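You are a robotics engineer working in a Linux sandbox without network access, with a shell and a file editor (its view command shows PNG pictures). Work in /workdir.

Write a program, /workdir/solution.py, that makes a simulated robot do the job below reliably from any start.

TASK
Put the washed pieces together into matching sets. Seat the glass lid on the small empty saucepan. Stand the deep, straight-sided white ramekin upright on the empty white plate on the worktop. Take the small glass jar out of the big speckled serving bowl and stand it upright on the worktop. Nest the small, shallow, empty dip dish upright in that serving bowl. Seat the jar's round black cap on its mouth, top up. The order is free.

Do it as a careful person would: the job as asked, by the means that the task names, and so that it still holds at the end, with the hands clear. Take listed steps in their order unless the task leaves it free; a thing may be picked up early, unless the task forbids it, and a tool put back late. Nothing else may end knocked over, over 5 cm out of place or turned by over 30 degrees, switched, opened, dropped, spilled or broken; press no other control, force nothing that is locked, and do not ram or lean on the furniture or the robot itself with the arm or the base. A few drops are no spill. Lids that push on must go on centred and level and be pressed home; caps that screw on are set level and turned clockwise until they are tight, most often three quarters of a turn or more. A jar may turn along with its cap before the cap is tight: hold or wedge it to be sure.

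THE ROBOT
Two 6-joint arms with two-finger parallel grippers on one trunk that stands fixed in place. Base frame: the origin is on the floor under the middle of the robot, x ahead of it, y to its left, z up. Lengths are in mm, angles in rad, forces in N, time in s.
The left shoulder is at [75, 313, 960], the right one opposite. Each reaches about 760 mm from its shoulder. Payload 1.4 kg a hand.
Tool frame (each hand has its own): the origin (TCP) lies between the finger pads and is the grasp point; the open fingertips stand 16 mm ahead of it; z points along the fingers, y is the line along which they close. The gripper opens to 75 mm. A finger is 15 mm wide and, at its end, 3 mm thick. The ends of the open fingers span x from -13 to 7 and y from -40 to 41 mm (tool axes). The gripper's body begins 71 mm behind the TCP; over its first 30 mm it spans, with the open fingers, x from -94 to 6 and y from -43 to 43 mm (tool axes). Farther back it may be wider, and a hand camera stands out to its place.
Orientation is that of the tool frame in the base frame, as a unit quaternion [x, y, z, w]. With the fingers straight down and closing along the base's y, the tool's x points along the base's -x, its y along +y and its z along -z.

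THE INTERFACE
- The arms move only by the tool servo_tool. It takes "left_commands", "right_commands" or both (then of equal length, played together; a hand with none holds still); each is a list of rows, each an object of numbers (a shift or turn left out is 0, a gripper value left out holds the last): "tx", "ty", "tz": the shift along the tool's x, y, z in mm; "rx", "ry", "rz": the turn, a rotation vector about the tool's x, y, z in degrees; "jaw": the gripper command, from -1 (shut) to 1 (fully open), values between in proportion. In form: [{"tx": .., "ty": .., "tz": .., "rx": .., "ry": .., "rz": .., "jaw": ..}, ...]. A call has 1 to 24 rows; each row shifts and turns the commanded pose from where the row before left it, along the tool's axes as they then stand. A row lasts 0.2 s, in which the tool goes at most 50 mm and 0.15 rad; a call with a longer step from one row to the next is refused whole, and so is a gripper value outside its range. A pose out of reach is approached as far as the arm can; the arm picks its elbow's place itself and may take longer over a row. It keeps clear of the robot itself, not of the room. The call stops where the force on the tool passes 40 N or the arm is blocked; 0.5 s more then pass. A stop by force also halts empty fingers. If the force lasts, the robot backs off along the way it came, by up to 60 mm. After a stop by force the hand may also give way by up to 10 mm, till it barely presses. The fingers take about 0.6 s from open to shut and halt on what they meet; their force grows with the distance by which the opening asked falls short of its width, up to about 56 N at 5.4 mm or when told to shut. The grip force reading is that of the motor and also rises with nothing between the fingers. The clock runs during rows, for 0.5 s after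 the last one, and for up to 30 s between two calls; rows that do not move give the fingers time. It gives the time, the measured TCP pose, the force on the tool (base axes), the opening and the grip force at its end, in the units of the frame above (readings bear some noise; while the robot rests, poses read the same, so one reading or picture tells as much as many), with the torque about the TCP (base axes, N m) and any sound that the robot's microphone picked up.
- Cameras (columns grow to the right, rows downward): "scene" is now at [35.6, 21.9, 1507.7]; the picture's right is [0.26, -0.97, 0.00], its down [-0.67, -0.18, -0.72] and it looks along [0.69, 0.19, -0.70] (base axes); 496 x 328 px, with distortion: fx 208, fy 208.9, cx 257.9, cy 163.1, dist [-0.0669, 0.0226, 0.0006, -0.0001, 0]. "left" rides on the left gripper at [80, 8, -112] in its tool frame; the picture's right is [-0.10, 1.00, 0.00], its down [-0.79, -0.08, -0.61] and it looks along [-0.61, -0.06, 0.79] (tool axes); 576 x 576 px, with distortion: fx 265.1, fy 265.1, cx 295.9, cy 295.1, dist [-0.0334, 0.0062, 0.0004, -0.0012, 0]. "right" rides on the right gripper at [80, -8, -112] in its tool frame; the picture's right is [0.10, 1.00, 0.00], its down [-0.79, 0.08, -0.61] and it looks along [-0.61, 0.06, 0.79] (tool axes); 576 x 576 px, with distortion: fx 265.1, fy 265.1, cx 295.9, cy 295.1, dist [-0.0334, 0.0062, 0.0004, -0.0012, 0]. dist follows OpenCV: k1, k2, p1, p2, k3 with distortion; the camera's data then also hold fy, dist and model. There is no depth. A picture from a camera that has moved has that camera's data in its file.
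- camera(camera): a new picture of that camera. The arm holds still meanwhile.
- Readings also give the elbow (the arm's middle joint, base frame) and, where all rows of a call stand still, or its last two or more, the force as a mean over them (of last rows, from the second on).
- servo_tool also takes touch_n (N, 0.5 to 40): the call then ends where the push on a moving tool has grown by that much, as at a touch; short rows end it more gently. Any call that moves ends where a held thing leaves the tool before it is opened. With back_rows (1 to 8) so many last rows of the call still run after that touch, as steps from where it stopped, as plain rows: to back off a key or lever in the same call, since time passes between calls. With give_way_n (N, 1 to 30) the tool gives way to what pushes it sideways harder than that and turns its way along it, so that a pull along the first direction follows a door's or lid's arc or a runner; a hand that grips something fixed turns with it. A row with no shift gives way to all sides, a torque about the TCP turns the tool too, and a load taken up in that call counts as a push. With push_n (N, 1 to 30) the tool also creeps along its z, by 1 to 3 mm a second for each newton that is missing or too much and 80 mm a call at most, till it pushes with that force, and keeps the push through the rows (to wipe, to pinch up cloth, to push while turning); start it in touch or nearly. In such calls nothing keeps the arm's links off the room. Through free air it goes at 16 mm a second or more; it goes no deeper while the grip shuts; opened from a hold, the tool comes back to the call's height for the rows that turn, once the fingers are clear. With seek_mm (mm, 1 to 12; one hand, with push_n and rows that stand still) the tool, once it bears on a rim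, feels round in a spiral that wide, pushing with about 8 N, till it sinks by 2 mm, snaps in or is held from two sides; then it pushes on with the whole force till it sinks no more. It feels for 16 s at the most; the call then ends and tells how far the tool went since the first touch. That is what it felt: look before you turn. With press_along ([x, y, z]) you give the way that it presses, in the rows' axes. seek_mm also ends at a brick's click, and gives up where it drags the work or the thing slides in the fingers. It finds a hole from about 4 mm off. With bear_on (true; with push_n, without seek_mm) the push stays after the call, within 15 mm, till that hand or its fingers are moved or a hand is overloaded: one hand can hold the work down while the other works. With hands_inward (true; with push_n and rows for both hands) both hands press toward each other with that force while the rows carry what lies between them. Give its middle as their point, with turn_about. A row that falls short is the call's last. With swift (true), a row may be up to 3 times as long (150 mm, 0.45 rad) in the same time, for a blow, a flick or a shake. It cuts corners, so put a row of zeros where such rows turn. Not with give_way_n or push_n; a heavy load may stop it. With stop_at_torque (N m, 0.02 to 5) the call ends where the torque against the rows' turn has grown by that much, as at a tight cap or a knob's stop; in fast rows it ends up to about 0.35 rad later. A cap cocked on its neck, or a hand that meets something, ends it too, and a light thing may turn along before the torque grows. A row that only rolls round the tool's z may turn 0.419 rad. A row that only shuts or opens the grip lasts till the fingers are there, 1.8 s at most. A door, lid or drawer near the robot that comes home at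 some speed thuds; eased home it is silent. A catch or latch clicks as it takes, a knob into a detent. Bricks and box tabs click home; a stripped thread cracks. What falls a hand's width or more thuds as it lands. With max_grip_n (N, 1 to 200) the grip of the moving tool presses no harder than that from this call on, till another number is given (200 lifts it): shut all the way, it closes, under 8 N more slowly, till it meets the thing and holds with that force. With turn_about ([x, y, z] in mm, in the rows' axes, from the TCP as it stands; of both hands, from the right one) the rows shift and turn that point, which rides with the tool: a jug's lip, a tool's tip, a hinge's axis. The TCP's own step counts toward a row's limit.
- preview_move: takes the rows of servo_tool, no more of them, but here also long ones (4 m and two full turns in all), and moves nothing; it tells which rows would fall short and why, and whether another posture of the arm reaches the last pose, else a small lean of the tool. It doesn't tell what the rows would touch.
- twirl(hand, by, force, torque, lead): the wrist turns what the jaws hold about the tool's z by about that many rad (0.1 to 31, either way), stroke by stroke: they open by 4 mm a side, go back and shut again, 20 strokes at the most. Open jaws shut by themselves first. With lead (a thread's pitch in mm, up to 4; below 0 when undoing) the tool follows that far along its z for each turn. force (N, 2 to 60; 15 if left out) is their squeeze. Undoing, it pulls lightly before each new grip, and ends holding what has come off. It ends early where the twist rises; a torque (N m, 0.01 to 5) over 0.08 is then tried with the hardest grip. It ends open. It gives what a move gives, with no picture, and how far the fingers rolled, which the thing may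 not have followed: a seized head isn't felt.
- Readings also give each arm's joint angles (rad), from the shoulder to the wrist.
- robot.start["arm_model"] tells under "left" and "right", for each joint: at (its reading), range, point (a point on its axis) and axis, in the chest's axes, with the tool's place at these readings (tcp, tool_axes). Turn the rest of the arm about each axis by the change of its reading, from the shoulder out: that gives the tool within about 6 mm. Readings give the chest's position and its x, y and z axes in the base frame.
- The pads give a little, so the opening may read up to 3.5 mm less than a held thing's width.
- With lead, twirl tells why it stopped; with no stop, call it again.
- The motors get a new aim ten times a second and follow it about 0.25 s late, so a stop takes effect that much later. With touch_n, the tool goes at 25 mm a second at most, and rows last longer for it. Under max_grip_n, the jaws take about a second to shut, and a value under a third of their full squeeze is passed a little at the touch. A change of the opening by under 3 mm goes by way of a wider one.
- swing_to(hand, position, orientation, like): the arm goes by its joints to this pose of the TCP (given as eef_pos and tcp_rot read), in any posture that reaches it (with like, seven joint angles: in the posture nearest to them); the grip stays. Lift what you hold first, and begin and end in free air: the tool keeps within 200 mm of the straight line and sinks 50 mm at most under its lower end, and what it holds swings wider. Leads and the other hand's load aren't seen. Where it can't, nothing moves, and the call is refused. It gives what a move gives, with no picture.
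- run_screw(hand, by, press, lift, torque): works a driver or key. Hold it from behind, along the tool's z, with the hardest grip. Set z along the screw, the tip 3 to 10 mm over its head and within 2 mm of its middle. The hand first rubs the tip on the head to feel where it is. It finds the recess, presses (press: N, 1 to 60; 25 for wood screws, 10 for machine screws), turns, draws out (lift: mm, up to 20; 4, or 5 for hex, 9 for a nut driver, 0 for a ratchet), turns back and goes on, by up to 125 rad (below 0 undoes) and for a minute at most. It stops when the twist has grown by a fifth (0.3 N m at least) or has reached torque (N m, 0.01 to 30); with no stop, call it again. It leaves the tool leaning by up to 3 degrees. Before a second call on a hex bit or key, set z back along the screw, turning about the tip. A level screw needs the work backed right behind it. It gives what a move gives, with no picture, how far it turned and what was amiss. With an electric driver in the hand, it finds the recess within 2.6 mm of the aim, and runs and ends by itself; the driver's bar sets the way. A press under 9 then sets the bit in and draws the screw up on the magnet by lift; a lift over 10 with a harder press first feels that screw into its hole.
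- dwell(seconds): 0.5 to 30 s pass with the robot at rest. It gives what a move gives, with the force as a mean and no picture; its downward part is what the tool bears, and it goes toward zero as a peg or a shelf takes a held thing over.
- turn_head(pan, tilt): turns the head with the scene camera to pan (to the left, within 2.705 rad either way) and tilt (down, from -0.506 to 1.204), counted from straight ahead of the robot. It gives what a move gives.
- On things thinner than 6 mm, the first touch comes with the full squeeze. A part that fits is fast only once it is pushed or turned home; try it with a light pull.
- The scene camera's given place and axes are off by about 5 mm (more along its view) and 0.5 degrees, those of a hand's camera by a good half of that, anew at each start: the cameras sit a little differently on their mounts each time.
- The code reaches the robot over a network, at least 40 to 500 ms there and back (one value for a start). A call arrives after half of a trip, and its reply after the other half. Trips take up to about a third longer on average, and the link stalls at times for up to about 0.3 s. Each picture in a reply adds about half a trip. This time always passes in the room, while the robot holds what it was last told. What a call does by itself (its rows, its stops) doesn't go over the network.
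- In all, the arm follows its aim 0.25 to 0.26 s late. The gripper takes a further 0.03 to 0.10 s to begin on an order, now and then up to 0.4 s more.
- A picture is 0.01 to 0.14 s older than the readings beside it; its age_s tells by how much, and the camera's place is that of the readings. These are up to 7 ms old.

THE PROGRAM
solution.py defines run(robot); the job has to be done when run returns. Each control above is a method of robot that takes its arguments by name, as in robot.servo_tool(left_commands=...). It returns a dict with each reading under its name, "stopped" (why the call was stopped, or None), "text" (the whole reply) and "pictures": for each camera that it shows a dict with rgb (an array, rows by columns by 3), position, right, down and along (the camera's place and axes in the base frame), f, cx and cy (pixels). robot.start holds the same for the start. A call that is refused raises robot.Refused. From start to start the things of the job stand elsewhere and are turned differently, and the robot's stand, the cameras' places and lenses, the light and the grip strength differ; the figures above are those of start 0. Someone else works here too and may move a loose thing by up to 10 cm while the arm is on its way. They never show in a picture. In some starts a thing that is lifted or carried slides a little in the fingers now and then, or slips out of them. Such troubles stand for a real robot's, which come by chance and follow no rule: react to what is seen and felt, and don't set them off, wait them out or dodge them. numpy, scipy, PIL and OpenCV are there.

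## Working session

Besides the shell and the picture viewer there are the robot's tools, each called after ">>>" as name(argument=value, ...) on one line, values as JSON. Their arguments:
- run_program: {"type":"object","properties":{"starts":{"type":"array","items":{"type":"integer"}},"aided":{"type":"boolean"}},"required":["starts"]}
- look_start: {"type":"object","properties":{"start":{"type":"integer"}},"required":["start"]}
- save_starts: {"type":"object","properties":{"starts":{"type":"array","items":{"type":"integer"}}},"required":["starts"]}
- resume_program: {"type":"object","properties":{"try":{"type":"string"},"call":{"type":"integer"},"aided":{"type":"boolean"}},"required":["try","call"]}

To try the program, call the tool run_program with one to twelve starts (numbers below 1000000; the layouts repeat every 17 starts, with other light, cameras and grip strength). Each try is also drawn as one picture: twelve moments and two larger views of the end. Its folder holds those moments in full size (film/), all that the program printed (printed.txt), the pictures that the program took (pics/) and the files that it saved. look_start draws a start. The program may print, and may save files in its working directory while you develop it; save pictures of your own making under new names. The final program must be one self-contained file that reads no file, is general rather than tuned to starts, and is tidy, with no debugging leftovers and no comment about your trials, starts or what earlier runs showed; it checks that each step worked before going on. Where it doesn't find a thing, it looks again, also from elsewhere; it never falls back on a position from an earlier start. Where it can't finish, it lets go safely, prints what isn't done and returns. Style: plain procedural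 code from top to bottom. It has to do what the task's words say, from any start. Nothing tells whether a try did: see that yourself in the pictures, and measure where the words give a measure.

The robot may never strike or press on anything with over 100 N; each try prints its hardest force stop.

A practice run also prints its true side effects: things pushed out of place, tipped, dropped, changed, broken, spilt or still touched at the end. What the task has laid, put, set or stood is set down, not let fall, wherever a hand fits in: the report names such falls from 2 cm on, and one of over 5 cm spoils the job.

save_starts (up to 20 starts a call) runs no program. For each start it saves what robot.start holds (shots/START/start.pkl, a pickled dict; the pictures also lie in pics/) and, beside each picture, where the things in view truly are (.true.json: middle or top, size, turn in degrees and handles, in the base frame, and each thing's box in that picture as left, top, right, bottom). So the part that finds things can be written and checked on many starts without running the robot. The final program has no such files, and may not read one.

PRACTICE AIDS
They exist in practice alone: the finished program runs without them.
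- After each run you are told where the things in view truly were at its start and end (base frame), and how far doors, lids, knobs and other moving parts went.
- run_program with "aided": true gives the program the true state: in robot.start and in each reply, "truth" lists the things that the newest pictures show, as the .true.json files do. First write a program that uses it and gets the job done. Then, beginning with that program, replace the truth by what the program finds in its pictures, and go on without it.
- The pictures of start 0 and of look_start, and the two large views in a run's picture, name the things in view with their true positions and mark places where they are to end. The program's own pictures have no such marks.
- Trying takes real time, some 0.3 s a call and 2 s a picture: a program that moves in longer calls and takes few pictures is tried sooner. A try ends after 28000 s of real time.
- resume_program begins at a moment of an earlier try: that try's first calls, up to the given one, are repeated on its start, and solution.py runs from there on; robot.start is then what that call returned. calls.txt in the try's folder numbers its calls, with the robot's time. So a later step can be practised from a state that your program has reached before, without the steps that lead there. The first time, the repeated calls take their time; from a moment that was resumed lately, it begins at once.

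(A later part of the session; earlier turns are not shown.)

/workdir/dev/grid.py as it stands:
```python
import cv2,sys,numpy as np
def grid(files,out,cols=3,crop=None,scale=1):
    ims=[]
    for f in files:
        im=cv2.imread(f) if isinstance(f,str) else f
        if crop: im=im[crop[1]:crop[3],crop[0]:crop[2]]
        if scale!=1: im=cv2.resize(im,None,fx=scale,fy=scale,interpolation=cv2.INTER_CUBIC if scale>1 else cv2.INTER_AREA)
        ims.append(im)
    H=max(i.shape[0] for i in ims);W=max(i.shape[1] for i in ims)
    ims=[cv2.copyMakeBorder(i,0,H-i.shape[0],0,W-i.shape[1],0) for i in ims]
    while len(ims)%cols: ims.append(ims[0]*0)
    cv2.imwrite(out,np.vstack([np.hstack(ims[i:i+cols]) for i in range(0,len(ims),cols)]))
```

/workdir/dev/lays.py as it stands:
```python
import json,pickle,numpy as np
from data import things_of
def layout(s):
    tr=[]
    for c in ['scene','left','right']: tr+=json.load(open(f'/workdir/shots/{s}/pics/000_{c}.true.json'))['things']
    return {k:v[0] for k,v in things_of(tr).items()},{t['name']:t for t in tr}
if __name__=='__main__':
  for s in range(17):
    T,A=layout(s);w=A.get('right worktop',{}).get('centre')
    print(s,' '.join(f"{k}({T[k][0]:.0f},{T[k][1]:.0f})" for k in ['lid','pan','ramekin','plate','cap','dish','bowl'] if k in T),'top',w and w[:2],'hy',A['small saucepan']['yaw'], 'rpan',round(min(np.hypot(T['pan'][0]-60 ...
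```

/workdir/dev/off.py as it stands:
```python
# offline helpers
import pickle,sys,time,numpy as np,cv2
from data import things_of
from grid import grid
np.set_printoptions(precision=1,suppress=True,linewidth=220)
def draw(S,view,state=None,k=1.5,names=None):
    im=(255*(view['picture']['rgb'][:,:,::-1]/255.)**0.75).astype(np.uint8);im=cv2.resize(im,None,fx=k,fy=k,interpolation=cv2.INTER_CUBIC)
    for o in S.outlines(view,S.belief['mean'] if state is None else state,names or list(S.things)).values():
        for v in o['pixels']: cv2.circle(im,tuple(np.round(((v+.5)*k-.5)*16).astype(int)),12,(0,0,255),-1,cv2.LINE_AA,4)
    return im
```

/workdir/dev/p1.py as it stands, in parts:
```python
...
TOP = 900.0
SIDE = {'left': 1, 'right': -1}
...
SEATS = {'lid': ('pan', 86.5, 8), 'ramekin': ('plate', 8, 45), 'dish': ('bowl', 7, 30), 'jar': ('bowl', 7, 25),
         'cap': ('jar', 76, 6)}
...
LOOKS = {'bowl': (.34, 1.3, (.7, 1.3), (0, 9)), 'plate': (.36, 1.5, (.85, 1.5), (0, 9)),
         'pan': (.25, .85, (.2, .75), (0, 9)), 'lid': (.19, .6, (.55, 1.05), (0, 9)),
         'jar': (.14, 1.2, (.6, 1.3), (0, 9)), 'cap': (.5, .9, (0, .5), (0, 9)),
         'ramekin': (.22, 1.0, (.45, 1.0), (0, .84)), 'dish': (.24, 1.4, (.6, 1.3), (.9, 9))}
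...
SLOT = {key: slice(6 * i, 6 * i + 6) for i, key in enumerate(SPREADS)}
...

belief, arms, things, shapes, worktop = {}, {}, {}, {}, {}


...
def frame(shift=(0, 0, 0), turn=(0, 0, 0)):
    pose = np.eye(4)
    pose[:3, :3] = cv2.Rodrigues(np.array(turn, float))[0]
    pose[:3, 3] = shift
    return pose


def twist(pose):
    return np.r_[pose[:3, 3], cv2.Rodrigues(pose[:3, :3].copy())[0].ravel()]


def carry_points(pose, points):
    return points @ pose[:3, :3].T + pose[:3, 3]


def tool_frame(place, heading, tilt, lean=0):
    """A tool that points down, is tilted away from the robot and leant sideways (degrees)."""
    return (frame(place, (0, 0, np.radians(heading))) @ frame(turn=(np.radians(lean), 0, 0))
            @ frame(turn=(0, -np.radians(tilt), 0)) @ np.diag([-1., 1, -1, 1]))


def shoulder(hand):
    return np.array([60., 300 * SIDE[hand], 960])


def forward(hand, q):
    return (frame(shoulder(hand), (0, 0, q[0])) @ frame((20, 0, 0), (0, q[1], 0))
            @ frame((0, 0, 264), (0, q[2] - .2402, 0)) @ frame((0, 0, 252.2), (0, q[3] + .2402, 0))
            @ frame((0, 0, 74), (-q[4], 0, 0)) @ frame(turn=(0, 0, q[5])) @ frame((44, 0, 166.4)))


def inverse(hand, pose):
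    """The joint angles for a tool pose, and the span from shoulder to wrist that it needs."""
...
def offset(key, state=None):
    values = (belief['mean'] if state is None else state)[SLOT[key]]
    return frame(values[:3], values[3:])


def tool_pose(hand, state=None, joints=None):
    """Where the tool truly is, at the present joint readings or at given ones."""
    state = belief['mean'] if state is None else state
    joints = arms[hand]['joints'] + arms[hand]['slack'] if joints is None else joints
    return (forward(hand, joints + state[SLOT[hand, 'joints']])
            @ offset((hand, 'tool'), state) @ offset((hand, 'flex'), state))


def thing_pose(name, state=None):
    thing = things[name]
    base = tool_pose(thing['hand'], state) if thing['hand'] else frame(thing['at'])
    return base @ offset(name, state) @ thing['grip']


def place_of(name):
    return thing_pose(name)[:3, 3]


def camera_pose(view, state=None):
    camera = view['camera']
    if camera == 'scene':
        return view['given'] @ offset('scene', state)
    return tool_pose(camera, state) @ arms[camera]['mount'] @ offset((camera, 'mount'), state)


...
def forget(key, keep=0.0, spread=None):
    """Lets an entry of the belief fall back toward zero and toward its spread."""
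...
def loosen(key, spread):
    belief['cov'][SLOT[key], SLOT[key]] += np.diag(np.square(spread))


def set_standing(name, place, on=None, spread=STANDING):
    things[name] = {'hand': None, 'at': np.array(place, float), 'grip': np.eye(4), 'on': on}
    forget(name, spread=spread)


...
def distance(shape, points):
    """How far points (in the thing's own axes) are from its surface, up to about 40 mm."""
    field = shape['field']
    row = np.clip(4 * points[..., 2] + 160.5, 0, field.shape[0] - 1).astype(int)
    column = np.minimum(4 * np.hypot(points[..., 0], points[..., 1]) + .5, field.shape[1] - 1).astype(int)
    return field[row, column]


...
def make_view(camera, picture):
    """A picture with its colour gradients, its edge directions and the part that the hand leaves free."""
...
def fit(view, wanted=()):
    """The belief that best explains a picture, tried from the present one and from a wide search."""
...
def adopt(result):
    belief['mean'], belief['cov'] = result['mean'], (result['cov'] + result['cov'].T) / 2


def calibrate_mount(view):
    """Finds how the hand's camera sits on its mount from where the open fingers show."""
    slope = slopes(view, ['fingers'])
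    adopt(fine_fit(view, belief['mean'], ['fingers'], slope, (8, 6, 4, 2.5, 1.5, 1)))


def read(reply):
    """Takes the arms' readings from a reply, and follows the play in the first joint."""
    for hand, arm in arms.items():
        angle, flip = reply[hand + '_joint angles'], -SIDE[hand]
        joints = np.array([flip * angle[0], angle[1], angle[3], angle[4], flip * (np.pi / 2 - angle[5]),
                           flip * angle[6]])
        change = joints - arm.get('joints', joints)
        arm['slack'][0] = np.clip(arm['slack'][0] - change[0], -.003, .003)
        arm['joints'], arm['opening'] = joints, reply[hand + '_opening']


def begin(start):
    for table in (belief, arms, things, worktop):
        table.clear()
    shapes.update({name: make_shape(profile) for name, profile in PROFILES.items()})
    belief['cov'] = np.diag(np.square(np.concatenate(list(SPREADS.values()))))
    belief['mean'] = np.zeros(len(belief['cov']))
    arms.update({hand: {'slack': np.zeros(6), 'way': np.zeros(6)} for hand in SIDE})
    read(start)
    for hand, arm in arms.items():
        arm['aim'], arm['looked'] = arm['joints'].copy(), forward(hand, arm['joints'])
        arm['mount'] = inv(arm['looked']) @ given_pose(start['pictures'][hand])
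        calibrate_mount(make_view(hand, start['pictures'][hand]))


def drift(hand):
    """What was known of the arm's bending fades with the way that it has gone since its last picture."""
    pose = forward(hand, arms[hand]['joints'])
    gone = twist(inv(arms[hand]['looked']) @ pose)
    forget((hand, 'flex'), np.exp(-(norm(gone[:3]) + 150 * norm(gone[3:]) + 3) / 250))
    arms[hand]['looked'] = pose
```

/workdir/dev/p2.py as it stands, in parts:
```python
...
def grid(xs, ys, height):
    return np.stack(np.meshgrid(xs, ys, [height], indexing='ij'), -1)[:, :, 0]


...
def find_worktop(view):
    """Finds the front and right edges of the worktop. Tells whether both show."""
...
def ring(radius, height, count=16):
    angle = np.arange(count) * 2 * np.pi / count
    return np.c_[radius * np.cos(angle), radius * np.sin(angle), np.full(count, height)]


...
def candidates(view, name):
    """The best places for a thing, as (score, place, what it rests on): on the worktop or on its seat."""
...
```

```bash
cd /workdir/dev; cat >> p2.py <<'E'


def has_room(name, place, on):
    """Whether a thing could stand there without running into another one."""
    return all(norm((place - place_of(other))[:2]) > shapes[name]['radius'] + shapes[other]['radius'] - 30
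               for other, thing in things.items()
               if other not in (name, on) and thing['on'] != name and not thing['hand'])


def shows(result, name):
    support, length = result['support'].get(name, (0, 0))
    return length >= 8 and support >= SUPPORT


def find_missing(view):
    """Searches a picture for each thing whose place is not known."""
    for name in LOOKS:
        if name in things:
            continue
        for score, place, on in candidates(view, name):
            tried = any(other == name and norm(place - spot) < 15 for other, spot in worktop['ruled out'])
            if score + .05 * bool(on) >= LOOKS[name][0] and not tried and has_room(name, place, on):
                set_standing(name, place, on)
                break


def take_view(robot, camera):
    if camera in arms:
        drift(camera)
    return make_view(camera, robot.camera(camera=camera)['pictures'][camera])


def search_scene(robot):
    """Checks the known things in a picture of the head's camera, and finds the others."""
    view = take_view(robot, 'scene')
    if 'front' not in worktop and not find_worktop(view):
        return
    if things:
        result = fit(view)
        for name in [name for name in result['support'] if not shows(result, name) and not things[name]['hand']]:
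            del things[name]
    find_missing(view)
    if things:
        adopt(fit(view))


def look(robot, hand, *wanted):
    """Updates the belief from the hand's camera. The wanted things have to show where they are thought to be."""
    view = take_view(robot, hand)
    for name in wanted:
        loosen(name, [1.5, .3, 1.5, .01, .04, .01] if things[name]['hand'] else [2, 2, 0, 0, 0, 0])
    if arms[hand]['opening'] > 72 and not held_by(hand):
        calibrate_mount(view, (1.5, 1))
    result = fit(view, wanted)
    for name in wanted:
        if not shows(result, name):
            raise Setback(f'the {name} is not where it was thought to be', name)
    adopt(result)
    arms[hand]['known'] = True


def held_by(hand):
    return next((name for name, thing in things.items() if thing['hand'] == hand), None)
E
python - <<'E'
s=open('p1.py').read()
s=s.replace('''def calibrate_mount(view):''','''def calibrate_mount(view, widths):''').replace("slope, (8, 6, 4, 2.5, 1.5, 1)))","slope, widths))")
s=s.replace("calibrate_mount(make_view(hand, start['pictures'][hand]))","calibrate_mount(make_view(hand, start['pictures'][hand]), (8, 6, 4, 2.5, 1.5, 1))")
s=s.replace("{'slack': np.zeros(6), 'way': np.zeros(6)}","{'slack': np.zeros(6), 'way': np.zeros(6), 'known': False}")
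s=s.replace("    shapes.update({name: make","    worktop['ruled out'] = []\n    shapes.update({name: make")
s=s.replace('''belief, arms, things, shapes, worktop = {}, {}, {}, {}, {}
''','''SUPPORT = .4

# The joints' friction as an angle, the first joint's play, and the joints' ranges with a margin.
FRICTION = np.array([.0035, .0105, .0075, .0055, .0037, .0055])
PLAY = np.array([.003, 0, 0, 0, 0, 0])
LOWEST = np.array([-2.4, -1.4, .46, -1.5, -1.5, -2.0])
HIGHEST = np.array([2.4, 1.9, 2.9, 1.5, 1.5, 2.0])

# How each piece is pinched: radius and height of the pinch, depth of the fingertips below it, the opening to
# come with, the range of the opening that holds it, and the tilts and leans of the tool (degrees) to choose from.
PINCHES = {'lid': (0, 52, None, 75, (33, 46), range(30, 90, 5), (0,)),
           'jar': (0, 50, 17, 75, (52, 64), range(25, 70, 5), (0,)),
           'cap': (0, 7, 6, 75, (44, 54), range(15, 55, 5), (0,)),
           'ramekin': (41.5, 40, 17, 40, (.5, 14), range(25, 70, 5), (0,)),
           'dish': (38.3, 24, 9, 28, (.3, 13), range(25, 60, 5), (12, 6, 0))}
PAD = np.array([(8, -68), (8, -15), (8.5, 8), (5, 16.5), (-9.5, 12), (-46, -43), (-80, -68)], float)

belief, arms, things, shapes, worktop = {}, {}, {}, {}, {}


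class Setback(Exception):
    """A step did not work: its arguments are why, and the thing that was missed, if any."""
''')
s=s.replace("arm['slack'][0] = np.clip(arm['slack'][0] - change[0], -.003, .003)","arm['slack'] = np.clip(arm['slack'] - change, -PLAY, PLAY)")
open('p1.py','w').write(s)
E
cat > p3.py <<'E'


# ---------------------------------------------------------------- room for the hand

def along_line(corners, gap=5):
    corners = np.array(corners, float)
    run = np.r_[0, np.cumsum(norm(np.diff(corners, axis=0), axis=1))]
    steps = np.linspace(0, run[-1], int(run[-1] / gap) + 2)
    return np.stack([np.interp(steps, run, column) for column in corners.T], 1)


def hand_balls(hand, opening, load=None, grip=None):
    """Balls (x, y, z, radius, 1 where they may come close to the work) that cover the hand and its load."""
    x, z = along_line(PAD).T
    thickness = np.interp(-z, [-8, 15, 53], [2.7, 6.3, 23])
    balls = [np.c_[x, side * (opening / 2 + out), z, 0 * z, z > -20] for side in (-1, 1) for out in (0, thickness)]
    camera = (87, 8.7 * SIDE[hand], -121)
    body = [(-94, -43, -71), (6, -43, -71), (6, 43, -71), (6, 43, -101), (6, -43, -101), (6, -43, -71),
            (6, 43, -71), (-94, 43, -71)]
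    for points, radius in ((along_line(body, 8), 0), (along_line([(-15, 0, -122), camera]), 8), ([camera], 19)):
        balls.append(np.c_[points, np.tile((radius, 0), (len(points), 1))])
    if load:
        shape = shapes[load]
        points = np.vstack([ring(r, z, 24) for r, z in zip(shape['r'][1:6], shape['z'][1:6])])
        balls.append(np.c_[carry_points(grip, points), np.tile((0, 1), (len(points), 1))])
    return np.vstack(balls)


def obstacles(*without):
    return {name: inv(thing_pose(name)) for name, thing in things.items()
            if not thing['hand'] and name not in without}


def clearance(tool, balls, standing, work=()):
    """The least gap from the balls to the standing things and the worktop. The work may be touched."""
    points, radius, free = carry_points(tool, balls[:, :3]), balls[:, 3], 100 * balls[:, 4]
    above, before = points[:, 2] - TOP, worktop['front'] - 10 - points[:, 0]
    gaps = [np.maximum(above, before) - radius + free * ('worktop' in work)]
    for name, back in standing.items():
        if norm(carry_points(back, tool[:3, 3])[:2]) < shapes[name]['radius'] + 220:
            gaps.append(distance(shapes[name], carry_points(back, points)) - radius + free * (name in work))
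    return np.min(gaps)


# ---------------------------------------------------------------- moving

def joints_for(hand, tool):
    """The joint angles that bring the tool to a true pose, and the span that this needs."""
    joints, span = inverse(hand, tool @ inv(offset((hand, 'tool')) @ offset((hand, 'flex'))))
    return joints - belief['mean'][SLOT[hand, 'joints']], span


def raised(hand, tool, lift, longest=509):
    """A pose lifted, and drawn toward the shoulder as far as the arm's length asks for."""
    tool = frame((0, 0, lift)) @ tool
    for _ in range(4):
        joints, span = joints_for(hand, tool)
        if span < longest + .3:
            break
        tool = frame(1.1 * (longest - span) * np.array([np.cos(joints[0]), np.sin(joints[0]), 0])) @ tool
    return tool


def between(start, end, count):
    """Poses on the straight way from one pose to another, without the first."""
    change = twist(inv(start) @ end)
    return [start @ frame(share * change[:3], share * change[3:]) for share in np.arange(1, count + 1) / count]


def joint_path(hand, poses):
    return [np.clip(joints_for(hand, pose)[0], LOWEST, HIGHEST) for pose in poses]


def send(robot, hand, aims, pace, opening=None, rest=1):
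    """Plays a list of commanded joint angles as rows of about equal length."""
    arm = arms[hand]
    aims = np.array([arm['aim'], *aims])
    poses = [forward(hand, aim) for aim in aims]
    steps = [twist(inv(a) @ b) for a, b in zip(poses, poses[1:])]
    run = np.r_[0, np.cumsum([max(norm(step[:3]) / pace, norm(step[3:]) / .11) + 1e-6 for step in steps])]
    marks = np.linspace(0, run[-1], int(np.ceil(run[-1])) + 1)
    poses = [forward(hand, aim) for aim in np.stack([np.interp(marks, run, column) for column in aims.T], 1)]
    steps = [twist(inv(a) @ b) for a, b in zip(poses, poses[1:])] + [np.zeros(6)] * rest
    rows = [dict(zip(('tx', 'ty', 'tz', 'rx', 'ry', 'rz'), map(float, [*step[:3], *np.degrees(step[3:])])))
            for step in steps]
    if opening is not None:
        rows[0]['jaw'] = float(np.clip(opening / 37.5 - 1, -1, 1))
    arm['aim'] = aims[-1]
    for first in range(0, len(rows), 24):
        reply = robot.servo_tool(**{hand + '_commands': rows[first:first + 24]})
        read(reply)
        if reply['stopped'] or 'out of reach' in reply['text']:
            arm['aim'], arm['way'] = arm['joints'].copy(), np.zeros(6)
            raise Setback(f"the {hand} arm stopped: {reply['stopped'] or 'out of reach'}", None)


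def follow(robot, hand, path, pace=30, opening=None):
    """Moves through joint angles. A joint that turns round is first commanded across its friction and play."""
    arm = arms[hand]
    aim, motor, link = arm['aim'], arm['joints'], arm['joints'] + arm['slack']
    aims = []
    for goal in path:
        moving = abs(goal - link) > .0012
        way = np.where(moving, np.sign(goal - link), arm['way'])
        aim = aim + FRICTION * (way - arm['way'])
        aims.append(aim)
        step = moving * (goal + PLAY * way - motor)
        aim, motor, link, arm['way'] = aim + step, motor + step, np.where(moving, goal, link), way
        aims.append(aim)
    arm['due'] = motor
    send(robot, hand, aims, pace, opening)


def go_straight(robot, hand, goal, pace=10, opening=None):
    start = tool_pose(hand)
    poses = between(start, goal, 1 + int(norm((goal - start)[:3, 3]) / 15))
    follow(robot, hand, joint_path(hand, poses), pace, opening)


def miss(hand, goal):
    """How far the tool is from a pose: sideways and in height."""
    error = (tool_pose(hand) - goal)[:3, 3]
    return norm(error[:2]), abs(error[2])


def settle(robot, hand, goal, sideways=1.5, height=2.5):
    for _ in range(4):
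        if np.all(np.less(miss(hand, goal), (sideways, height))):
            break
        go_straight(robot, hand, goal)


def travel(robot, hand, goal, opening=None):
    """Goes up, across and down to a pose, no higher than it takes to pass all things."""
    start, load, standing = tool_pose(hand), held_by(hand), obstacles()
    balls = hand_balls(hand, max(arms[hand]['opening'], opening or 0), load, load and inv(start) @ thing_pose(load))
    margin = 18 if arms[hand]['known'] else 40
    for height in np.arange(min(start[2, 3], goal[2, 3]), TOP + 290, 12):
        up, down = (joint_path(hand, [raised(hand, pose, lift) for lift in
                                      np.linspace(0, max(height - pose[2, 3], 0), 6)]) for pose in (start, goal))
        across = np.linspace(up[-1], down[-1], 16)
        gaps = [clearance(tool_pose(hand, joints=joints), balls, standing) for joints in across]
        if min(gaps) >= margin:
            break
    follow(robot, hand, [*up[1:], *across[1:], *down[-2::-1]], 24 if load else 36, opening)


def park(robot, hand):
    travel(robot, hand, tool_frame((230, 560 * SIDE[hand], 1080), 55 * SIDE[hand], 25))


def leave_start(robot, hand):
    """Brings a hand from wherever it starts up and out of the head's view."""
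    start = tool_pose(hand)
    poses = between(start, frame((-20, 0, max(980 - start[2, 3], 0))) @ start, 4)
    poses += between(poses[-1], tool_frame((230, 560 * SIDE[hand], 1080), 55 * SIDE[hand], 25), 10)
    follow(robot, hand, joint_path(hand, poses), 36, 75)


# ---------------------------------------------------------------- choosing grasps and places

def holds(name):
    """The ways to hold a piece, as (cost, pose of the tool in the piece's axes)."""
    radius, height, depth, _, _, tilts, leans = PINCHES[name]
    pad = np.insert(along_line(PAD, 1), 1, 0, axis=1)
    found = []
    for tilt in tilts:
        tilted = tool_frame((0, 0, 0), 0, tilt)
        pinch = np.array([-2., 0, 4])
        if depth:
            x, _, z = carry_points(tilted, pad).T
            under = x[z < z.min() + depth + min(depth, 6) * bool(radius)]
            pinch = carry_points(inv(tilted), np.array([(under.min() + under.max()) / 2, 0, z.min() + depth]))
        for side in (-1, 1) if radius else (0,):
            for lean in leans:
                cost = ((tilt - 25) / 20) ** 2 + (leans[0] - lean) / 3
                found.append((cost, tool_frame((0, side * radius, height), 0, tilt, -side * lean) @ frame(-pinch)))
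    return found


def pose_cost(hand, tool, balls, standing, work):
    """What speaks against working at a pose: a stretched arm, a bent wrist, little room there and above."""
    joints, span = joints_for(hand, frame((0, 0, 12)) @ tool)
    if span > 510 or np.any(joints < LOWEST + .02) or np.any(joints > HIGHEST - .02):
        return np.inf
    gap = min(clearance(raised(hand, tool, lift), balls, standing, work) for lift in (0, 25, 60))
    if gap < 3:
        return np.inf
    return (max(span - 480, 0) / 10) ** 2 + (max(22 - gap, 0) / 6) ** 2 + 1.5 * (joints[4] ** 2 + joints[5] ** 2)


def best_pose(hand, hold, spots, balls, standing, work, now=None):
    """The cheapest (cost, tool pose, spot) for a hold over all headings and spots, keeping near a present pose."""
    best = (np.inf, None, None)
    facing = np.arctan2(-hold[0, 1], hold[1, 1])
    for penalty, spot in spots:
        x, y = (spot - shoulder(hand))[:2]
        headings = np.arctan2(y, x) + np.radians([0, -15, 15, -30, 30, -45, 45, -65, 65])
        present = None if now is None else np.arctan2(-now[0, 1], now[1, 1])
        for heading in headings if now is None else [present, *headings]:
            tool = frame(spot, (0, 0, heading - facing)) @ hold
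            cost = penalty + (3 if now is not None and heading != present else 0)
            if cost < best[0]:
                best = min(best, (cost + pose_cost(hand, tool, balls, standing, work), tool, spot), key=lambda b: b[0])
    return best


def free_spots(name, near):
    """Clear places on the worktop for a piece, as (cost, place), the best first."""
    places = grid(worktop['front'] + shapes[name]['radius'] + np.arange(30, 200, 15),
                  worktop['right'] + shapes[name]['radius'] + np.arange(40, 640, 15), TOP).reshape(-1, 3)
    gap = np.min([norm((places - place_of(other))[:, :2], axis=1) - shapes[other]['radius'] - shapes[name]['radius']
                  for other in obstacles(name)], axis=0)
    cost = (np.maximum(90 - gap, 0) / 20) ** 2 + near(places)
    return [(cost[i], places[i]) for i in np.argsort(cost)[:3] if gap[i] > 15]


def stretch(hand, places):
    return (np.maximum(norm((places - shoulder(hand))[..., :2], axis=-1) - 430, 0) / 50) ** 2


def goal_spots(name):
    """Where a piece is to end, as (cost, place), and what it will rest on."""
    if name == 'jar':
        def handy(places):
            taken = min(SIDE, key=lambda hand: stretch(hand, place_of('bowl')))
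            return stretch(taken, places) + np.min([stretch(hand, places) + stretch(hand, place_of('cap'))
                                                    for hand in SIDE], axis=0)
        return free_spots(name, handy), 'worktop'
    seat, height, _ = SEATS[name]
    middle = place_of(seat) + (0, 0, height)
    shifts = ring(12, 0, 6) if name in ('ramekin', 'dish') else []
    return [(0, middle)] + [(4, middle + shift) for shift in shifts], seat


def choose_grasp(name, favourite=None):
    """The hand and the hold that serve best both where the piece stands and where it is to go."""
    spots, seat = goal_spots(name)
    opening, standing, others = PINCHES[name][3], obstacles(), obstacles(name)
    options = []
    for hand in SIDE:
        empty = hand_balls(hand, opening)
        for cost, hold in holds(name):
            cost += 2 * (favourite not in (None, hand))
            if cost < min([option[0] for option in options], default=np.inf):
                cost += best_pose(hand, hold, spots, hand_balls(hand, opening, name, inv(hold)), others, (seat,))[0]
            if cost < min([option[0] for option in options], default=np.inf):
                more, tool, _ = best_pose(hand, hold, [(0, place_of(name))], empty, standing, (name, 'worktop'))
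                options.append((cost + more, hand, tool))
    cost, hand, tool = min(options, key=lambda option: option[0], default=(np.inf, None, None))
    if cost == np.inf:
        raise Setback(f'no hand can bring the {name} to its place', None)
    return hand, frame(-place_of(name)) @ tool


# ---------------------------------------------------------------- picking up and setting down

def view_pose(hand, name, grasp):
    tilt = min(np.degrees(np.arccos(-grasp[2, 2])), 45)
    top = place_of(name) + (0, 0, shapes[name]['height'] + 45)
    return raised(hand, tool_frame(top, np.degrees(np.arctan2(-grasp[0, 1], grasp[1, 1])), tilt) @ frame((0, 0, -45)), 0)


def pick_up(robot, name):
    """Takes a piece and lifts it a little. Gives the hand that holds it."""
    hand = None
    for _ in range(3):
        chosen, grasp = choose_grasp(name, hand)
        if chosen == hand:
            break
        if hand:
            park(robot, hand)
        hand = chosen
        if norm((tool_pose(hand_across(hand))[:3, 3] - shoulder(hand_across(hand)))[0]) > 220:
            park(robot, hand_across(hand))
        travel(robot, hand, view_pose(hand, name, grasp), 75)
        loosen(name, [6, 6, 0, 0, 0, 0])
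        look(robot, hand, name)
    else:
        raise Setback(f'no hand suits the {name}', None)
    _, height, depth, opening, (least, most), _, _ = PINCHES[name]
    above = shapes[name]['height'] - height + (depth or 13) + 10

    def goal(lift=0):
        return raised(hand, frame(place_of(name)) @ grasp, lift, 511)

    travel(robot, hand, goal(above + 12), opening)
    go_straight(robot, hand, goal(above))
    look(robot, hand, name)
    settle(robot, hand, goal(above), 2, 4)
    go_straight(robot, hand, goal())
    if (tool_pose(hand) @ arms[hand]['mount'])[2, 3] > TOP + 10:
        look(robot, hand, name)
    settle(robot, hand, goal(), 1.5, 2)
    before = thing_pose(name)
    send(robot, hand, [arms[hand]['aim']], 10, 0, 5)
    if not least < arms[hand]['opening'] < most:
        send(robot, hand, [arms[hand]['aim']], 10, opening, 4)
        go_straight(robot, hand, goal(above))
        raise Setback(f'the fingers did not close on the {name}', None)
    grip = inv(tool_pose(hand)) @ before
    pinch = carry_points(grip, np.array([0, 0, height]))
    grip[1, 3] += np.sign(pinch[1]) * PINCHES[name][0] - pinch[1]
    things[name] = {'hand': hand, 'grip': grip, 'on': None, 'from': (before[:3, 3], things[name]['on'])}
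    forget(name, spread=[2, 1, 2, .08 if PINCHES[name][0] else .03, .04, .04])
    go_straight(robot, hand, raised(hand, tool_pose(hand), 35, 511))
    look(robot, hand, name)
    return hand


def hand_across(hand):
    return 'left' if hand == 'right' else 'right'


def level_pose(hand, name, spots, seat, now=None):
    """The tool pose that stands the held piece on one of the spots, as upright as reach and room allow."""
    grip = inv(tool_pose(hand)) @ thing_pose(name)
    balls, standing = hand_balls(hand, PINCHES[name][3], name, grip), obstacles()
    upright = thing_pose(name)
    slant = np.cross((0, 0, 1), upright[:3, 2])
    best = (np.inf, None, None)
    for share in (0, .4, .8):
        hold = frame(turn=(share - 1) * slant) @ frame(-upright[:3, 3]) @ tool_pose(hand)
        hold[2, 3] += share * norm(slant) * shapes[name]['r'][1]
        cost, tool, spot = best_pose(hand, hold, spots, balls, standing, (seat,), now)
        best = min(best, (cost + share * (4 + 150 * norm(slant)), tool, spot), key=lambda option: option[0])
    if best[1] is None:
        raise Setback(f'the {name} cannot be brought to the {seat} as it is held', None)
    return best[1], best[2]


def lower(robot, hand, goal):
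    """Lowers the tool toward a pose and on until something bears the load."""
    for beyond in (9, 18, 27):
        aim = frame((0, 0, -beyond)) @ goal
        go_straight(robot, hand, aim, 4)
        if tool_pose(hand)[2, 3] > aim[2, 3] + 4.5:
            return
    raise Setback('nothing bears the load', None)


def let_go(robot, hand, name, seat):
    """Takes the push off, opens the fingers and draws the hand up and away."""
    arm, place = arms[hand], place_of(name)
    eased = arm['aim'] - .7 * (arm['due'] - arm['joints'])
    send(robot, hand, [eased], 10, PINCHES[name][3], 5)
    place[2] = TOP if seat == 'worktop' else place_of(seat)[2] + SEATS[name][1]
    set_standing(name, place, None if seat == 'worktop' else seat, [3, 3, 3, .04, .04, .002])
    _, height, depth, *_ = PINCHES[name]
    lifts = np.linspace(5, shapes[name]['height'] - height + (depth or 13) + 20, 5)
    follow(robot, hand, joint_path(hand, [raised(hand, tool_pose(hand), lift) for lift in lifts]), 10)


def set_down(robot, hand, name, choose):
    """Carries the held piece over one of the spots that choose gives, aligns it by sight and sets it down."""
    spots, seat = choose()
    both = (name,) if seat == 'worktop' else (name, seat)
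    if seat == 'worktop':
        spots = [min(spots, key=lambda spot: spot[0] + 0)]

    def goal(now):
        return level_pose(hand, name, spots if seat == 'worktop' else choose()[0], seat, now)[0]

    travel(robot, hand, raised(hand, goal(None), 45))
    if seat != 'worktop':
        loosen(seat, [5, 5, 0, 0, 0, 0])
    look(robot, hand, *both)
    exact = name in ('lid', 'cap')
    hover = 16 if exact else 12
    for _ in range(4 if exact else 2):
        over = raised(hand, goal(tool_pose(hand)), hover, 511)
        go_straight(robot, hand, over)
        settle(robot, hand, over, .8 if exact else 2.5, 4)
        look(robot, hand, *both)
        final = goal(tool_pose(hand))
        if miss(hand, final)[0] < (1.2 if exact else 5):
            break
    lower(robot, hand, final)
    let_go(robot, hand, name, seat)
    look(robot, hand, *both)


def is_done(name):
    if name not in things or things[name]['hand']:
        return False
    pose, on = thing_pose(name), things[name]['on']
    if name == 'jar':
        return on is None and pose[2, 2] > .99
    seat, height, room = SEATS[name]
    if on != seat or seat not in things:
        return False
    apart = pose[:3, 3] - place_of(seat)
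    return norm(apart[:2]) < room and abs(apart[2] - height) < 5 and pose[2, 2] > .99


def run(robot):
    begin(robot.start)
    for hand in SIDE:
        leave_start(robot, hand)
    search_scene(robot)
    for name in ('lid', 'ramekin', 'jar', 'cap', 'dish'):
        hand = pick_up(robot, name)
        set_down(robot, hand, name, lambda: goal_spots(name))
        print(name, is_done(name))
    for hand in SIDE:
        park(robot, hand)
    search_scene(robot)
E
cat > load.py <<'E'
import types
def program():
    S=types.ModuleType('S');exec(compile(''.join(open(f'/workdir/dev/p{i}.py').read() for i in(1,2,3)),'sol','exec'),S.__dict__);return S
E
cat > t5.py <<'E'
from off import *
from load import program
from lays import layout
S=program()
for s in map(int,sys.argv[1:]):
    d=pickle.load(open(f'../shots/{s}/start.pkl','rb'));S.begin(d);T=layout(s)[0]
    S.worktop.update(front=T['bowl'][0]-630+355,right=T['bowl'][1]+125-245)
    for k,p in T.items():S.set_standing(k,p,'bowl' if k=='jar' else None)
    line=f'{s}:';t0=time.time()
    for name in('lid','ramekin','jar','cap','dish'):
        try:
            h,g=S.choose_grasp(name);spots,seat=S.goal_spots(name)
            b=S.hand_balls(h,S.PINCHES[name][3],name,np.linalg.inv(g))
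            c,tool,spot=S.best_pose(h,g,spots,b,S.obstacles(name),(seat,))
            g1=S.clearance(S.frame(S.place_of(name))@g,S.hand_balls(h,S.PINCHES[name][3]),S.obstacles(),(name,'worktop'))
            g2=S.clearance(tool,b,S.obstacles(name),(seat,))
            line+=f" {name[:3]} {h[0]} t{np.degrees(np.arccos(-g[2,2]/np.hypot(g[2,2],g[2,0]))):.0f} l{np.degrees(np.arcsin(g[2,1])):.0f} L{S.joints_for(h,tool)[1]:.0f} g{g1:.0f}/{g2:.0f} c{c:.1f}"+(f' @{spot[0]:.0f},{spot[1]:.0f}' if name=='jar' else '')+' |'
            S.set_standing(name,spot,None if name=='jar' else seat)
        except S.Setback as e:line+=f' {name} FAIL |'
    print(line,f'{time.time()-t0:.0f}s',flush=True)
E
python t5.py 0 1 2 3 4 5 6 7 8 > /tmp/o1 & python t5.py 9 10 11 12 13 14 15 16 >/tmp/o2; wait; cat /tmp/o1 /tmp/o2
```

```text
Traceback (most recent call last):
  File "/workdir/dev/t5.py", line 12, in <module>
    h,g=S.choose_grasp(name);spots,seat=S.goal_spots(name)
        ~~~~~~~~~~~~~~^^^^^^
  File "sol", line 880, in choose_grasp
  File "sol", line 654, in hand_balls
ValueError: all the input array dimensions except for the concatenation axis must match exactly, but along dimension 0, the array at index 0 has size 43 and the array at index 1 has size 1
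Traceback (most recent call last):
  File "/workdir/dev/t5.py", line 12, in <module>
    h,g=S.choose_grasp(name);spots,seat=S.goal_spots(name)
        ~~~~~~~~~~~~~~^^^^^^
  File "sol", line 880, in choose_grasp
  File "sol", line 654, in hand_balls
ValueError: all the input array dimensions except for the concatenation axis must match exactly, but along dimension 0, the array at index 0 has size 43 and the array at index 1 has size 1
```

```bash
cd /workdir/dev; python - <<'E'
s=open('p3.py').read()
s=s.replace("""    balls = [np.c_[x, side * (opening / 2 + out), z, 0 * z, z > -20] for side in (-1, 1) for out in (0, thickness)]""","""    balls = [np.c_[x, side * (opening / 2 + out * thickness), z, 0 * z, z > -20]
             for side in (-1, 1) for out in (0, 1)]""")
open('p3.py','w').write(s)
E
export OMP_NUM_THREADS=1 OPENBLAS_NUM_THREADS=1; python t5.py 0 1 2 3 4 5 6 7 8 > /tmp/o1 & python t5.py 9 10 11 12 13 14 15 16 >/tmp/o2; wait; cat /tmp/o1 /tmp/o2
```

```text
0: lid l t60 l0 L479 g18/32 c0.2 | ram l t45 l0 L480 g11/8 c5.8 | jar r t45 l0 L370 g14/23 c2.1 @415,20 | cap l t25 l0 L456 g21/33 c0.0 | dis r t40 l0 L485 g15/7 c7.4 | 2s
1: lid l t60 l0 L478 g18/32 c0.2 | ram r t55 l0 L477 g7/8 c5.5 | jar r t40 l0 L339 g15/21 c3.1 @430,-110 | cap r t25 l0 L428 g21/33 c0.0 | dis r t35 l-6 L476 g18/6 c7.3 | 2s
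2: lid l t65 l0 L492 g7/25 c3.2 | ram l t45 l0 L480 g11/8 c5.8 | jar r t45 l0 L379 g14/23 c4.4 @415,35 | cap l t25 l0 L449 g22/33 c0.0 | dis r t40 l0 L485 g15/7 c7.4 | 2s
3: lid l t70 l0 L480 g21/22 c0.3 | ram r t40 l0 L484 g13/8 c6.4 | jar r t40 l0 L305 g15/21 c0.0 @430,-260 | cap r t25 l0 L395 g21/33 c0.0 | dis r t35 l-6 L476 g18/6 c7.3 | 2s
4: lid l t65 l0 L474 g22/25 c0.0 | ram r t55 l0 L477 g7/8 c5.5 | jar r t40 l0 L335 g15/21 c3.9 @415,-95 | cap r t25 l0 L423 g21/33 c0.0 | dis r t35 l6 L476 g18/6 c7.3 | 2s
5: lid l t50 l0 L477 g24/32 c0.2 | ram r t45 l0 L473 g11/8 c5.5 | jar r t30 l0 L346 g15/29 c1.0 @380,-110 | cap r t25 l0 L395 g21/33 c0.0 | dis r t25 l-12 L474 g23/7 c6.7 | 3s
6: lid l t65 l0 L466 g22/25 c0.0 | ram l t50 l0 L478 g9/8 c5.6 | jar r t45 l0 L336 g14/23 c1.9 @415,-45 | cap l t30 l0 L471 g22/32 c0.0 | dis r t35 l6 L484 g18/6 c8.1 | 2s
7: lid l t60 l0 L477 g24/32 c0.1 | ram r t55 l0 L477 g7/8 c5.5 | jar r t40 l0 L341 g15/21 c4.4 @415,-80 | cap r t25 l0 L429 g21/33 c0.0 | dis r t35 l-6 L476 g18/6 c7.3 | 2s
8: lid l t60 l0 L488 g18/32 c2.0 | ram r t55 l0 L485 g7/8 c6.4 | jar r t40 l0 L317 g15/21 c1.5 @415,-145 | cap r t25 l0 L406 g21/33 c0.0 | dis r t25 l-12 L489 g23/7 c9.6 | 2s
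9: lid l t50 l0 L477 g24/32 c0.2 | ram r t45 l0 L473 g11/8 c5.5 | jar r t30 l0 L359 g15/29 c2.6 @380,-80 | cap r t25 l0 L407 g21/33 c0.0 | dis r t25 l12 L474 g23/7 c6.7 | 3s
10: lid l t85 l0 L484 g20/24 c0.7 | ram r t50 l0 L481 g9/8 c5.8 | jar r t50 l0 L301 g13/22 c0.4 @480,-310 | cap r t25 l0 L431 g21/33 c0.0 | dis r t50 l0 L483 g10/5 c12.5 | 2s
11: lid l t65 l0 L466 g22/25 c0.0 | ram r t50 l0 L475 g9/8 c5.5 | jar r t40 l0 L343 g15/21 c2.8 @445,-130 | cap r t25 l0 L432 g21/33 c0.0 | dis r t25 l12 L489 g23/7 c9.6 | 2s
12: lid l t65 l0 L466 g22/25 c0.0 | ram r t50 l0 L475 g9/8 c5.5 | jar r t40 l0 L343 g15/21 c3.1 @445,-130 | cap r t25 l0 L432 g21/33 c0.0 | dis r t25 l12 L489 g23/7 c9.6 | 2s
13: lid l t60 l0 L477 g24/32 c0.1 | ram r t55 l0 L477 g7/8 c5.5 | jar r t40 l0 L339 g15/21 c3.1 @430,-110 | cap r t25 l0 L428 g21/33 c0.0 | dis r t35 l6 L476 g18/6 c7.3 | 2s
14: lid l t65 l0 L477 g22/25 c0.1 | ram r t50 l0 L475 g9/8 c5.5 | jar r t40 l0 L360 g15/21 c5.5 @460,-115 | cap r t20 l0 L467 g21/34 c0.0 | dis r t25 l12 L489 g23/7 c9.6 | 2s
15: lid l t60 l0 L471 g24/32 c0.0 | ram l t50 l0 L478 g9/8 c5.6 | jar r t45 l0 L351 g14/23 c6.4 @415,-15 | cap l t25 l0 L475 g21/33 c0.0 | dis r t35 l-6 L484 g18/6 c8.1 | 2s
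16: lid l t60 l0 L471 g18/32 c0.0 | ram l t50 l0 L478 g9/8 c5.6 | jar r t45 l0 L343 g14/23 c2.4 @415,-30 | cap l t30 l0 L462 g22/32 c0.0 | dis r t35 l-6 L484 g18/6 c8.1 | 2s
```

```bash
cd /workdir/dev; df -h /workdir | tail -1; python - <<'E'
s=open('p3.py').read()
s=s.replace("others, (seat,))[0]","others, (seat, 'worktop'))[0]").replace("balls, standing, (seat,), now)","balls, standing, (seat, 'worktop'), now)").replace("span - 480","span - 485")
open('p3.py','w').write(s)
E
cat > wrap.py <<'E'


# ---- development wrapper
import copy as _copy, pickle as _pickle, traceback as _tb, sys as _sys
_run, _look, _fit, _take, _send = run, look, fit, take_view, send
_LOG, _TXT, _TRUE = [], [], {}
_NAMES = {'small saucepan lid': 'lid', 'small saucepan': 'pan', 'ramekin': 'ramekin', 'side plate': 'plate',
          'green pesto jar': 'jar', 'dip dish': 'dish', 'serving bowl': 'bowl', 'lid': 'cap'}
def _v(a, n=1): return '[' + ' '.join(f'{x:.{n}f}' for x in a) + ']'
def _where():
    f = _sys._getframe(2); out = []
    while f and f.f_code.co_name != 'run':
        if not f.f_code.co_name.startswith(('_', '<')): out.append(f.f_code.co_name)
        f = f.f_back
    return '/'.join(out[::-1])
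class _Proxy:
    def __init__(s, r): s.r = r; s.start = r.start; s.n = 0; s.last = r.start
    def __getattr__(s, k):
        f = getattr(s.r, k)
        if not callable(f) or isinstance(f, type): return f
        def call(**kw):
            rep = f(**kw); s.n += 1
            if 'left_eef_pos' in rep: s.last = rep
            for t in rep.get('truth', []):
                if t['name'] in _NAMES:
                    c = np.array(t['centre'], float); a = np.radians(t['yaw'])
                    if t['name'] == 'small saucepan': c[:2] -= 83 * np.array([np.cos(a), np.sin(a)])
                    _TRUE[_NAMES[t['name']]] = (c, t.get('tilt'), s.n)
            extra = [l for l in rep['text'].split('\n') if any(w in l for w in ('sound', 'heard', 'reach', 'stopp', 'left the', 'slip'))]
            if extra or rep['stopped']: _TXT.append(f"  !! call {s.n} {rep['stopped']} {extra}")
            _LOG.append(dict(call=k, n=s.n, kw=kw, rep={a: b for a, b in rep.items() if a != 'pictures'}))
            return rep
        return call
def take_view(robot, camera):
    v = _take(robot, camera)
    _LOG[-1].update(picture=dict(v['picture'], rgb=cv2.imencode('.png', v['picture']['rgb'])[1]), camera=camera, where=_where())
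    return v
def fit(view, wanted=()):
    e = [l for l in _LOG if 'picture' in l][-1]
    e.update(state=_copy.deepcopy((belief, arms, things, worktop)), wanted=wanted, true=dict(_TRUE))
    c0 = camera_pose(view); r = _fit(view, wanted); e['result'] = r
    d = twist(inv(c0) @ camera_pose(view, r['mean']))
    line = f"L{e['n']} {view['camera'][:2]} {e['where']} d{_v(d[:3])}{_v(np.degrees(d[3:]))} " + ' '.join(f"{k[:3]}{'*' * (k in wanted)} {a:.2f}/{b:.0f}" for k, (a, b) in r['support'].items())
    known = [k for k in things if k in _TRUE and (k in wanted or not wanted)]
    err = {k: carry_points(thing_pose(k, r['mean']), np.array([0, 0, shapes[k]['height'] / 2])) - _TRUE[k][0] for k in known}
    for k in (wanted or things):
        p = thing_pose(k, r['mean'])
        line += f"\n      {k} {_v(p[:3, 3])} tilt {np.degrees(np.arccos(min(p[2, 2], 1))):.1f}" + (f" err {_v(err[k])} tt {_TRUE[k][1]}" + ('' if _TRUE[k][2] == e['n'] else ' old') if k in err else '')
    _TXT.append(line)
    return r
def send(robot, hand, aims, pace, opening=None, rest=1):
    try: _send(robot, hand, aims, pace, opening, rest)
    finally:
        a = arms[hand]; t = tool_pose(hand); d = (t - tool_pose(hand, joints=a.get('due', a['joints']) + a['slack']))[:3, 3]; r = robot.last
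        _TXT.append(f"m{robot.n} t{r['time']:.0f} {hand[0]} {_where()} {_v(t[:3, 3], 0)} short{_v(d)} F{_v(r[hand + '_wrist_force'], 0)} o{a['opening']:.1f}/{r[hand + '_grip_force']:.0f}")
def run(robot):
    try: _run(_Proxy(robot))
    except BaseException:
        _TXT.append(_tb.format_exc()); print(_tb.format_exc()[-600:])
    finally:
        open('dev.txt', 'w').write('\n'.join(_TXT) + '\n'); _pickle.dump(_LOG, open('log.pkl', 'wb'))
E
cat > mk.sh <<'E'
#!/bin/bash
cd /workdir/dev
if [ "$1" = final ]; then cat p1.py p2.py p3.py > ../solution.py; else cat p1.py p2.py p3.py wrap.py > ../solution.py; fi
python -m py_compile ../solution.py && wc -l ../solution.py
E
chmod +x mk.sh; ./mk.sh
```

```text
/dev/vda        252G  1.9G   80G   3% /
1107 ../solution.py
```

>>> run_program(starts=[1,15], aided=true)

```text
start 1: the program ran to its end; ended at 56 s after 29 calls; force stops 0; side effects: none; picture: runs/007_start1/film.png
truly, at the start (base frame, mm): small saucepan lid middle [470.0, 200.0, 929.0], turned -90.0 degrees; small saucepan middle [676.0, 282.0, 949.0], turned 91.0 degrees; ramekin middle [434.0, -140.0, 923.0], turned 43.0 degrees; side plate middle [630.0, -5.0, 910.0], turned -90.0 degrees; green pesto jar middle [630.0, -225.0, 950.0], turned -90.0 degrees; right worktop top [770.0, 15.0, 900.0], turned -90.0 degrees; dip dish middle [433.0, -298.0, 915.0], turned -85.0 degrees; serving bowl middle [630.0, -225.0, 942.0], turned -90.0 degrees; lid middle [450.0, 40.0, 906.0], turned -90.0 degrees; inset hob front knob middle [515.0, 438.0, 920.0], turned to 0.0 degrees (shut 0.0, open 240.0); inset hob rear knob middle [620.0, 438.0, 920.0], turned to 0.0 degrees (shut 0.0, open 240.0); top utensil chest drawer middle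 [592.0, 0.0, 779.0], slid to 0.0 (shut 0.0, open 475.0)
truly, at the end (base frame, mm): small saucepan lid middle [677.0, 200.0, 1015.0], turned -86.0 degrees; small saucepan middle [676.0, 282.0, 949.0], turned 91.0 degrees; ramekin middle [434.0, -140.0, 923.0], turned 43.0 degrees; side plate middle [630.0, -5.0, 910.0], turned -90.0 degrees; green pesto jar middle [630.0, -225.0, 950.0], turned -90.0 degrees; right worktop top [770.0, 15.0, 900.0], turned -90.0 degrees; dip dish middle [433.0, -298.0, 915.0], turned -85.0 degrees; serving bowl middle [630.0, -225.0, 942.0], turned -90.0 degrees; lid middle [450.0, 40.0, 906.0], turned -90.0 degrees; inset hob rear knob middle [620.0, 438.0, 920.0], turned to 0.0 degrees (shut 0.0, open 240.0); cream jug middle [975.0, 240.0, 950.0], turned 10.0 degrees; inset hob front knob middle [515.0, 438.0, 920.0], turned to 0.0 degrees (shut 0.0, open 240.0); butter pat middle [933.0, 56.0, 913.0]; butter pat middle [931.0, 15.0, 913.0]; butter saucer middle [945.0, 35.0, 907.0], turned -90.0 degrees; butter pat middle [968.0, 35.0, 913.0]
truly, parts that move: inset hob front knob turns from 0 (shut) to 240 (open) degrees: 0 at the start, 0 to 0 on the way, 0 at the end; inset hob rear knob turns from 0 (shut) to 240 (open) degrees: 0 at the start, 0 to 0 on the way, 0 at the end; top utensil chest drawer slides from 0 (shut) to 475 (open) mm: 0 at the start, 0 to 0 on the way, 0 at the end; second utensil chest drawer slides from 0 (shut) to 475 (open) mm: 0 at the start, 0 to 0 on the way, 0 at the end
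Traceback (most recent call last):
  File "solution.py", line 1103, in run
    try: _run(_Proxy(robot))
         ~~~~^^^^^^^^^^^^^^^
  File "solution.py", line 1042, in run
    set_down(robot, hand, name, lambda: goal_spots(name))
    ~~~~~~~~^^^^^^^^^^^^^^^^^^^^^^^^^^^^^^^^^^^^^^^^^^^^^
  File "solution.py", line 1019, in set_down
    look(robot, hand, *both)
    ~~~~^^^^^^^^^^^^^^^^^^^^
  File "solution.py", line 632, in look
    raise Setback(f'the {name} is not where it was thought to be', name)
<run_path>.Setback: ('the pan is not where it was thought to be', 'pan')

start 15: the program ran to its end; ended at 45 s after 24 calls; force stops 0; side effects: spare pan lid is still touched; spare pan lid does not stay where it was left; picture: runs/007_start15/film.png
truly, at the start (base frame, mm): small saucepan lid middle [453.0, 273.0, 929.0], turned -8.0 degrees; small saucepan middle [675.0, 325.0, 949.0], turned 90.0 degrees; ramekin middle [445.0, -7.0, 923.0], turned 153.0 degrees; side plate middle [630.0, 45.0, 910.0], turned -90.0 degrees; green pesto jar middle [630.0, -175.0, 950.0], turned -90.0 degrees; right worktop top [770.0, 65.0, 900.0], turned -90.0 degrees; dip dish middle [405.0, -131.0, 915.0], turned 77.0 degrees; serving bowl middle [630.0, -175.0, 942.0], turned -90.0 degrees; lid middle [450.0, 90.0, 906.0], turned -90.0 degrees; inset hob front knob middle [515.0, 488.0, 920.0], turned to 0.0 degrees (shut 0.0, open 240.0); hob isolator switch middle [600.0, -331.0, 720.0], turned to 90.0 degrees (shut 0.0, open 90.0); inset hob rear knob middle [620.0, 488.0, 920.0], turned to 0.0 degrees (shut 0.0, open 240.0); top utensil chest drawer middle [592.0, 50.0, 779.0], slid to 0.0 (shut 0.0, open 475.0)
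truly, at the end (base frame, mm): small saucepan lid middle [682.0, 239.0, 1041.0], turned -10.0 degrees; small saucepan middle [675.0, 325.0, 949.0], turned 90.0 degrees; ramekin middle [445.0, -7.0, 923.0], turned 153.0 degrees; side plate middle [630.0, 45.0, 910.0], turned -90.0 degrees; green pesto jar middle [630.0, -175.0, 950.0], turned -90.0 degrees; right worktop top [770.0, 65.0, 900.0], turned -90.0 degrees; dip dish middle [405.0, -131.0, 915.0], turned 77.0 degrees; serving bowl middle [630.0, -175.0, 942.0], turned -90.0 degrees; lid middle [450.0, 90.0, 906.0], turned -90.0 degrees; cream jug middle [975.0, 290.0, 950.0], turned 10.0 degrees; butter pat middle [933.0, 106.0, 913.0]; butter pat middle [931.0, 65.0, 913.0]; butter saucer middle [945.0, 85.0, 907.0], turned -90.0 degrees; top utensil chest drawer middle [592.0, 50.0, 779.0], slid to 0.0 (shut 0.0, open 475.0); butter pat middle [968.0, 85.0, 913.0]; herb bowl middle [970.0, 430.0, 914.0], turned -90.0 degrees
truly, parts that move: inset hob front knob turns from 0 (shut) to 240 (open) degrees: 0 at the start, 0 to 0 on the way, 0 at the end; hob isolator switch turns from 0 (shut) to 90 (open) degrees: 90 at the start, 90 to 90 on the way, 90 at the end; inset hob rear knob turns from 0 (shut) to 240 (open) degrees: 0 at the start, 0 to 0 on the way, 0 at the end; top utensil chest drawer slides from 0 (shut) to 475 (open) mm: 0 at the start, 0 to 0 on the way, 0 at the end; second utensil chest drawer slides from 0 (shut) to 475 (open) mm: 0 at the start, 0 to 0 on the way, 0 at the end
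Traceback (most recent call last):
  File "solution.py", line 1103, in run
    try: _run(_Proxy(robot))
         ~~~~^^^^^^^^^^^^^^^
  File "solution.py", line 1042, in run
    set_down(robot, hand, name, lambda: goal_spots(name))
    ~~~~~~~~^^^^^^^^^^^^^^^^^^^^^^^^^^^^^^^^^^^^^^^^^^^^^
  File "solution.py", line 1013, in set_down
    look(robot, hand, *both)
    ~~~~^^^^^^^^^^^^^^^^^^^^
  File "solution.py", line 632, in look
    raise Setback(f'the {name} is not where it was thought to be', name)
<run_path>.Setback: ('the pan is not where it was thought to be', 'pan')
```

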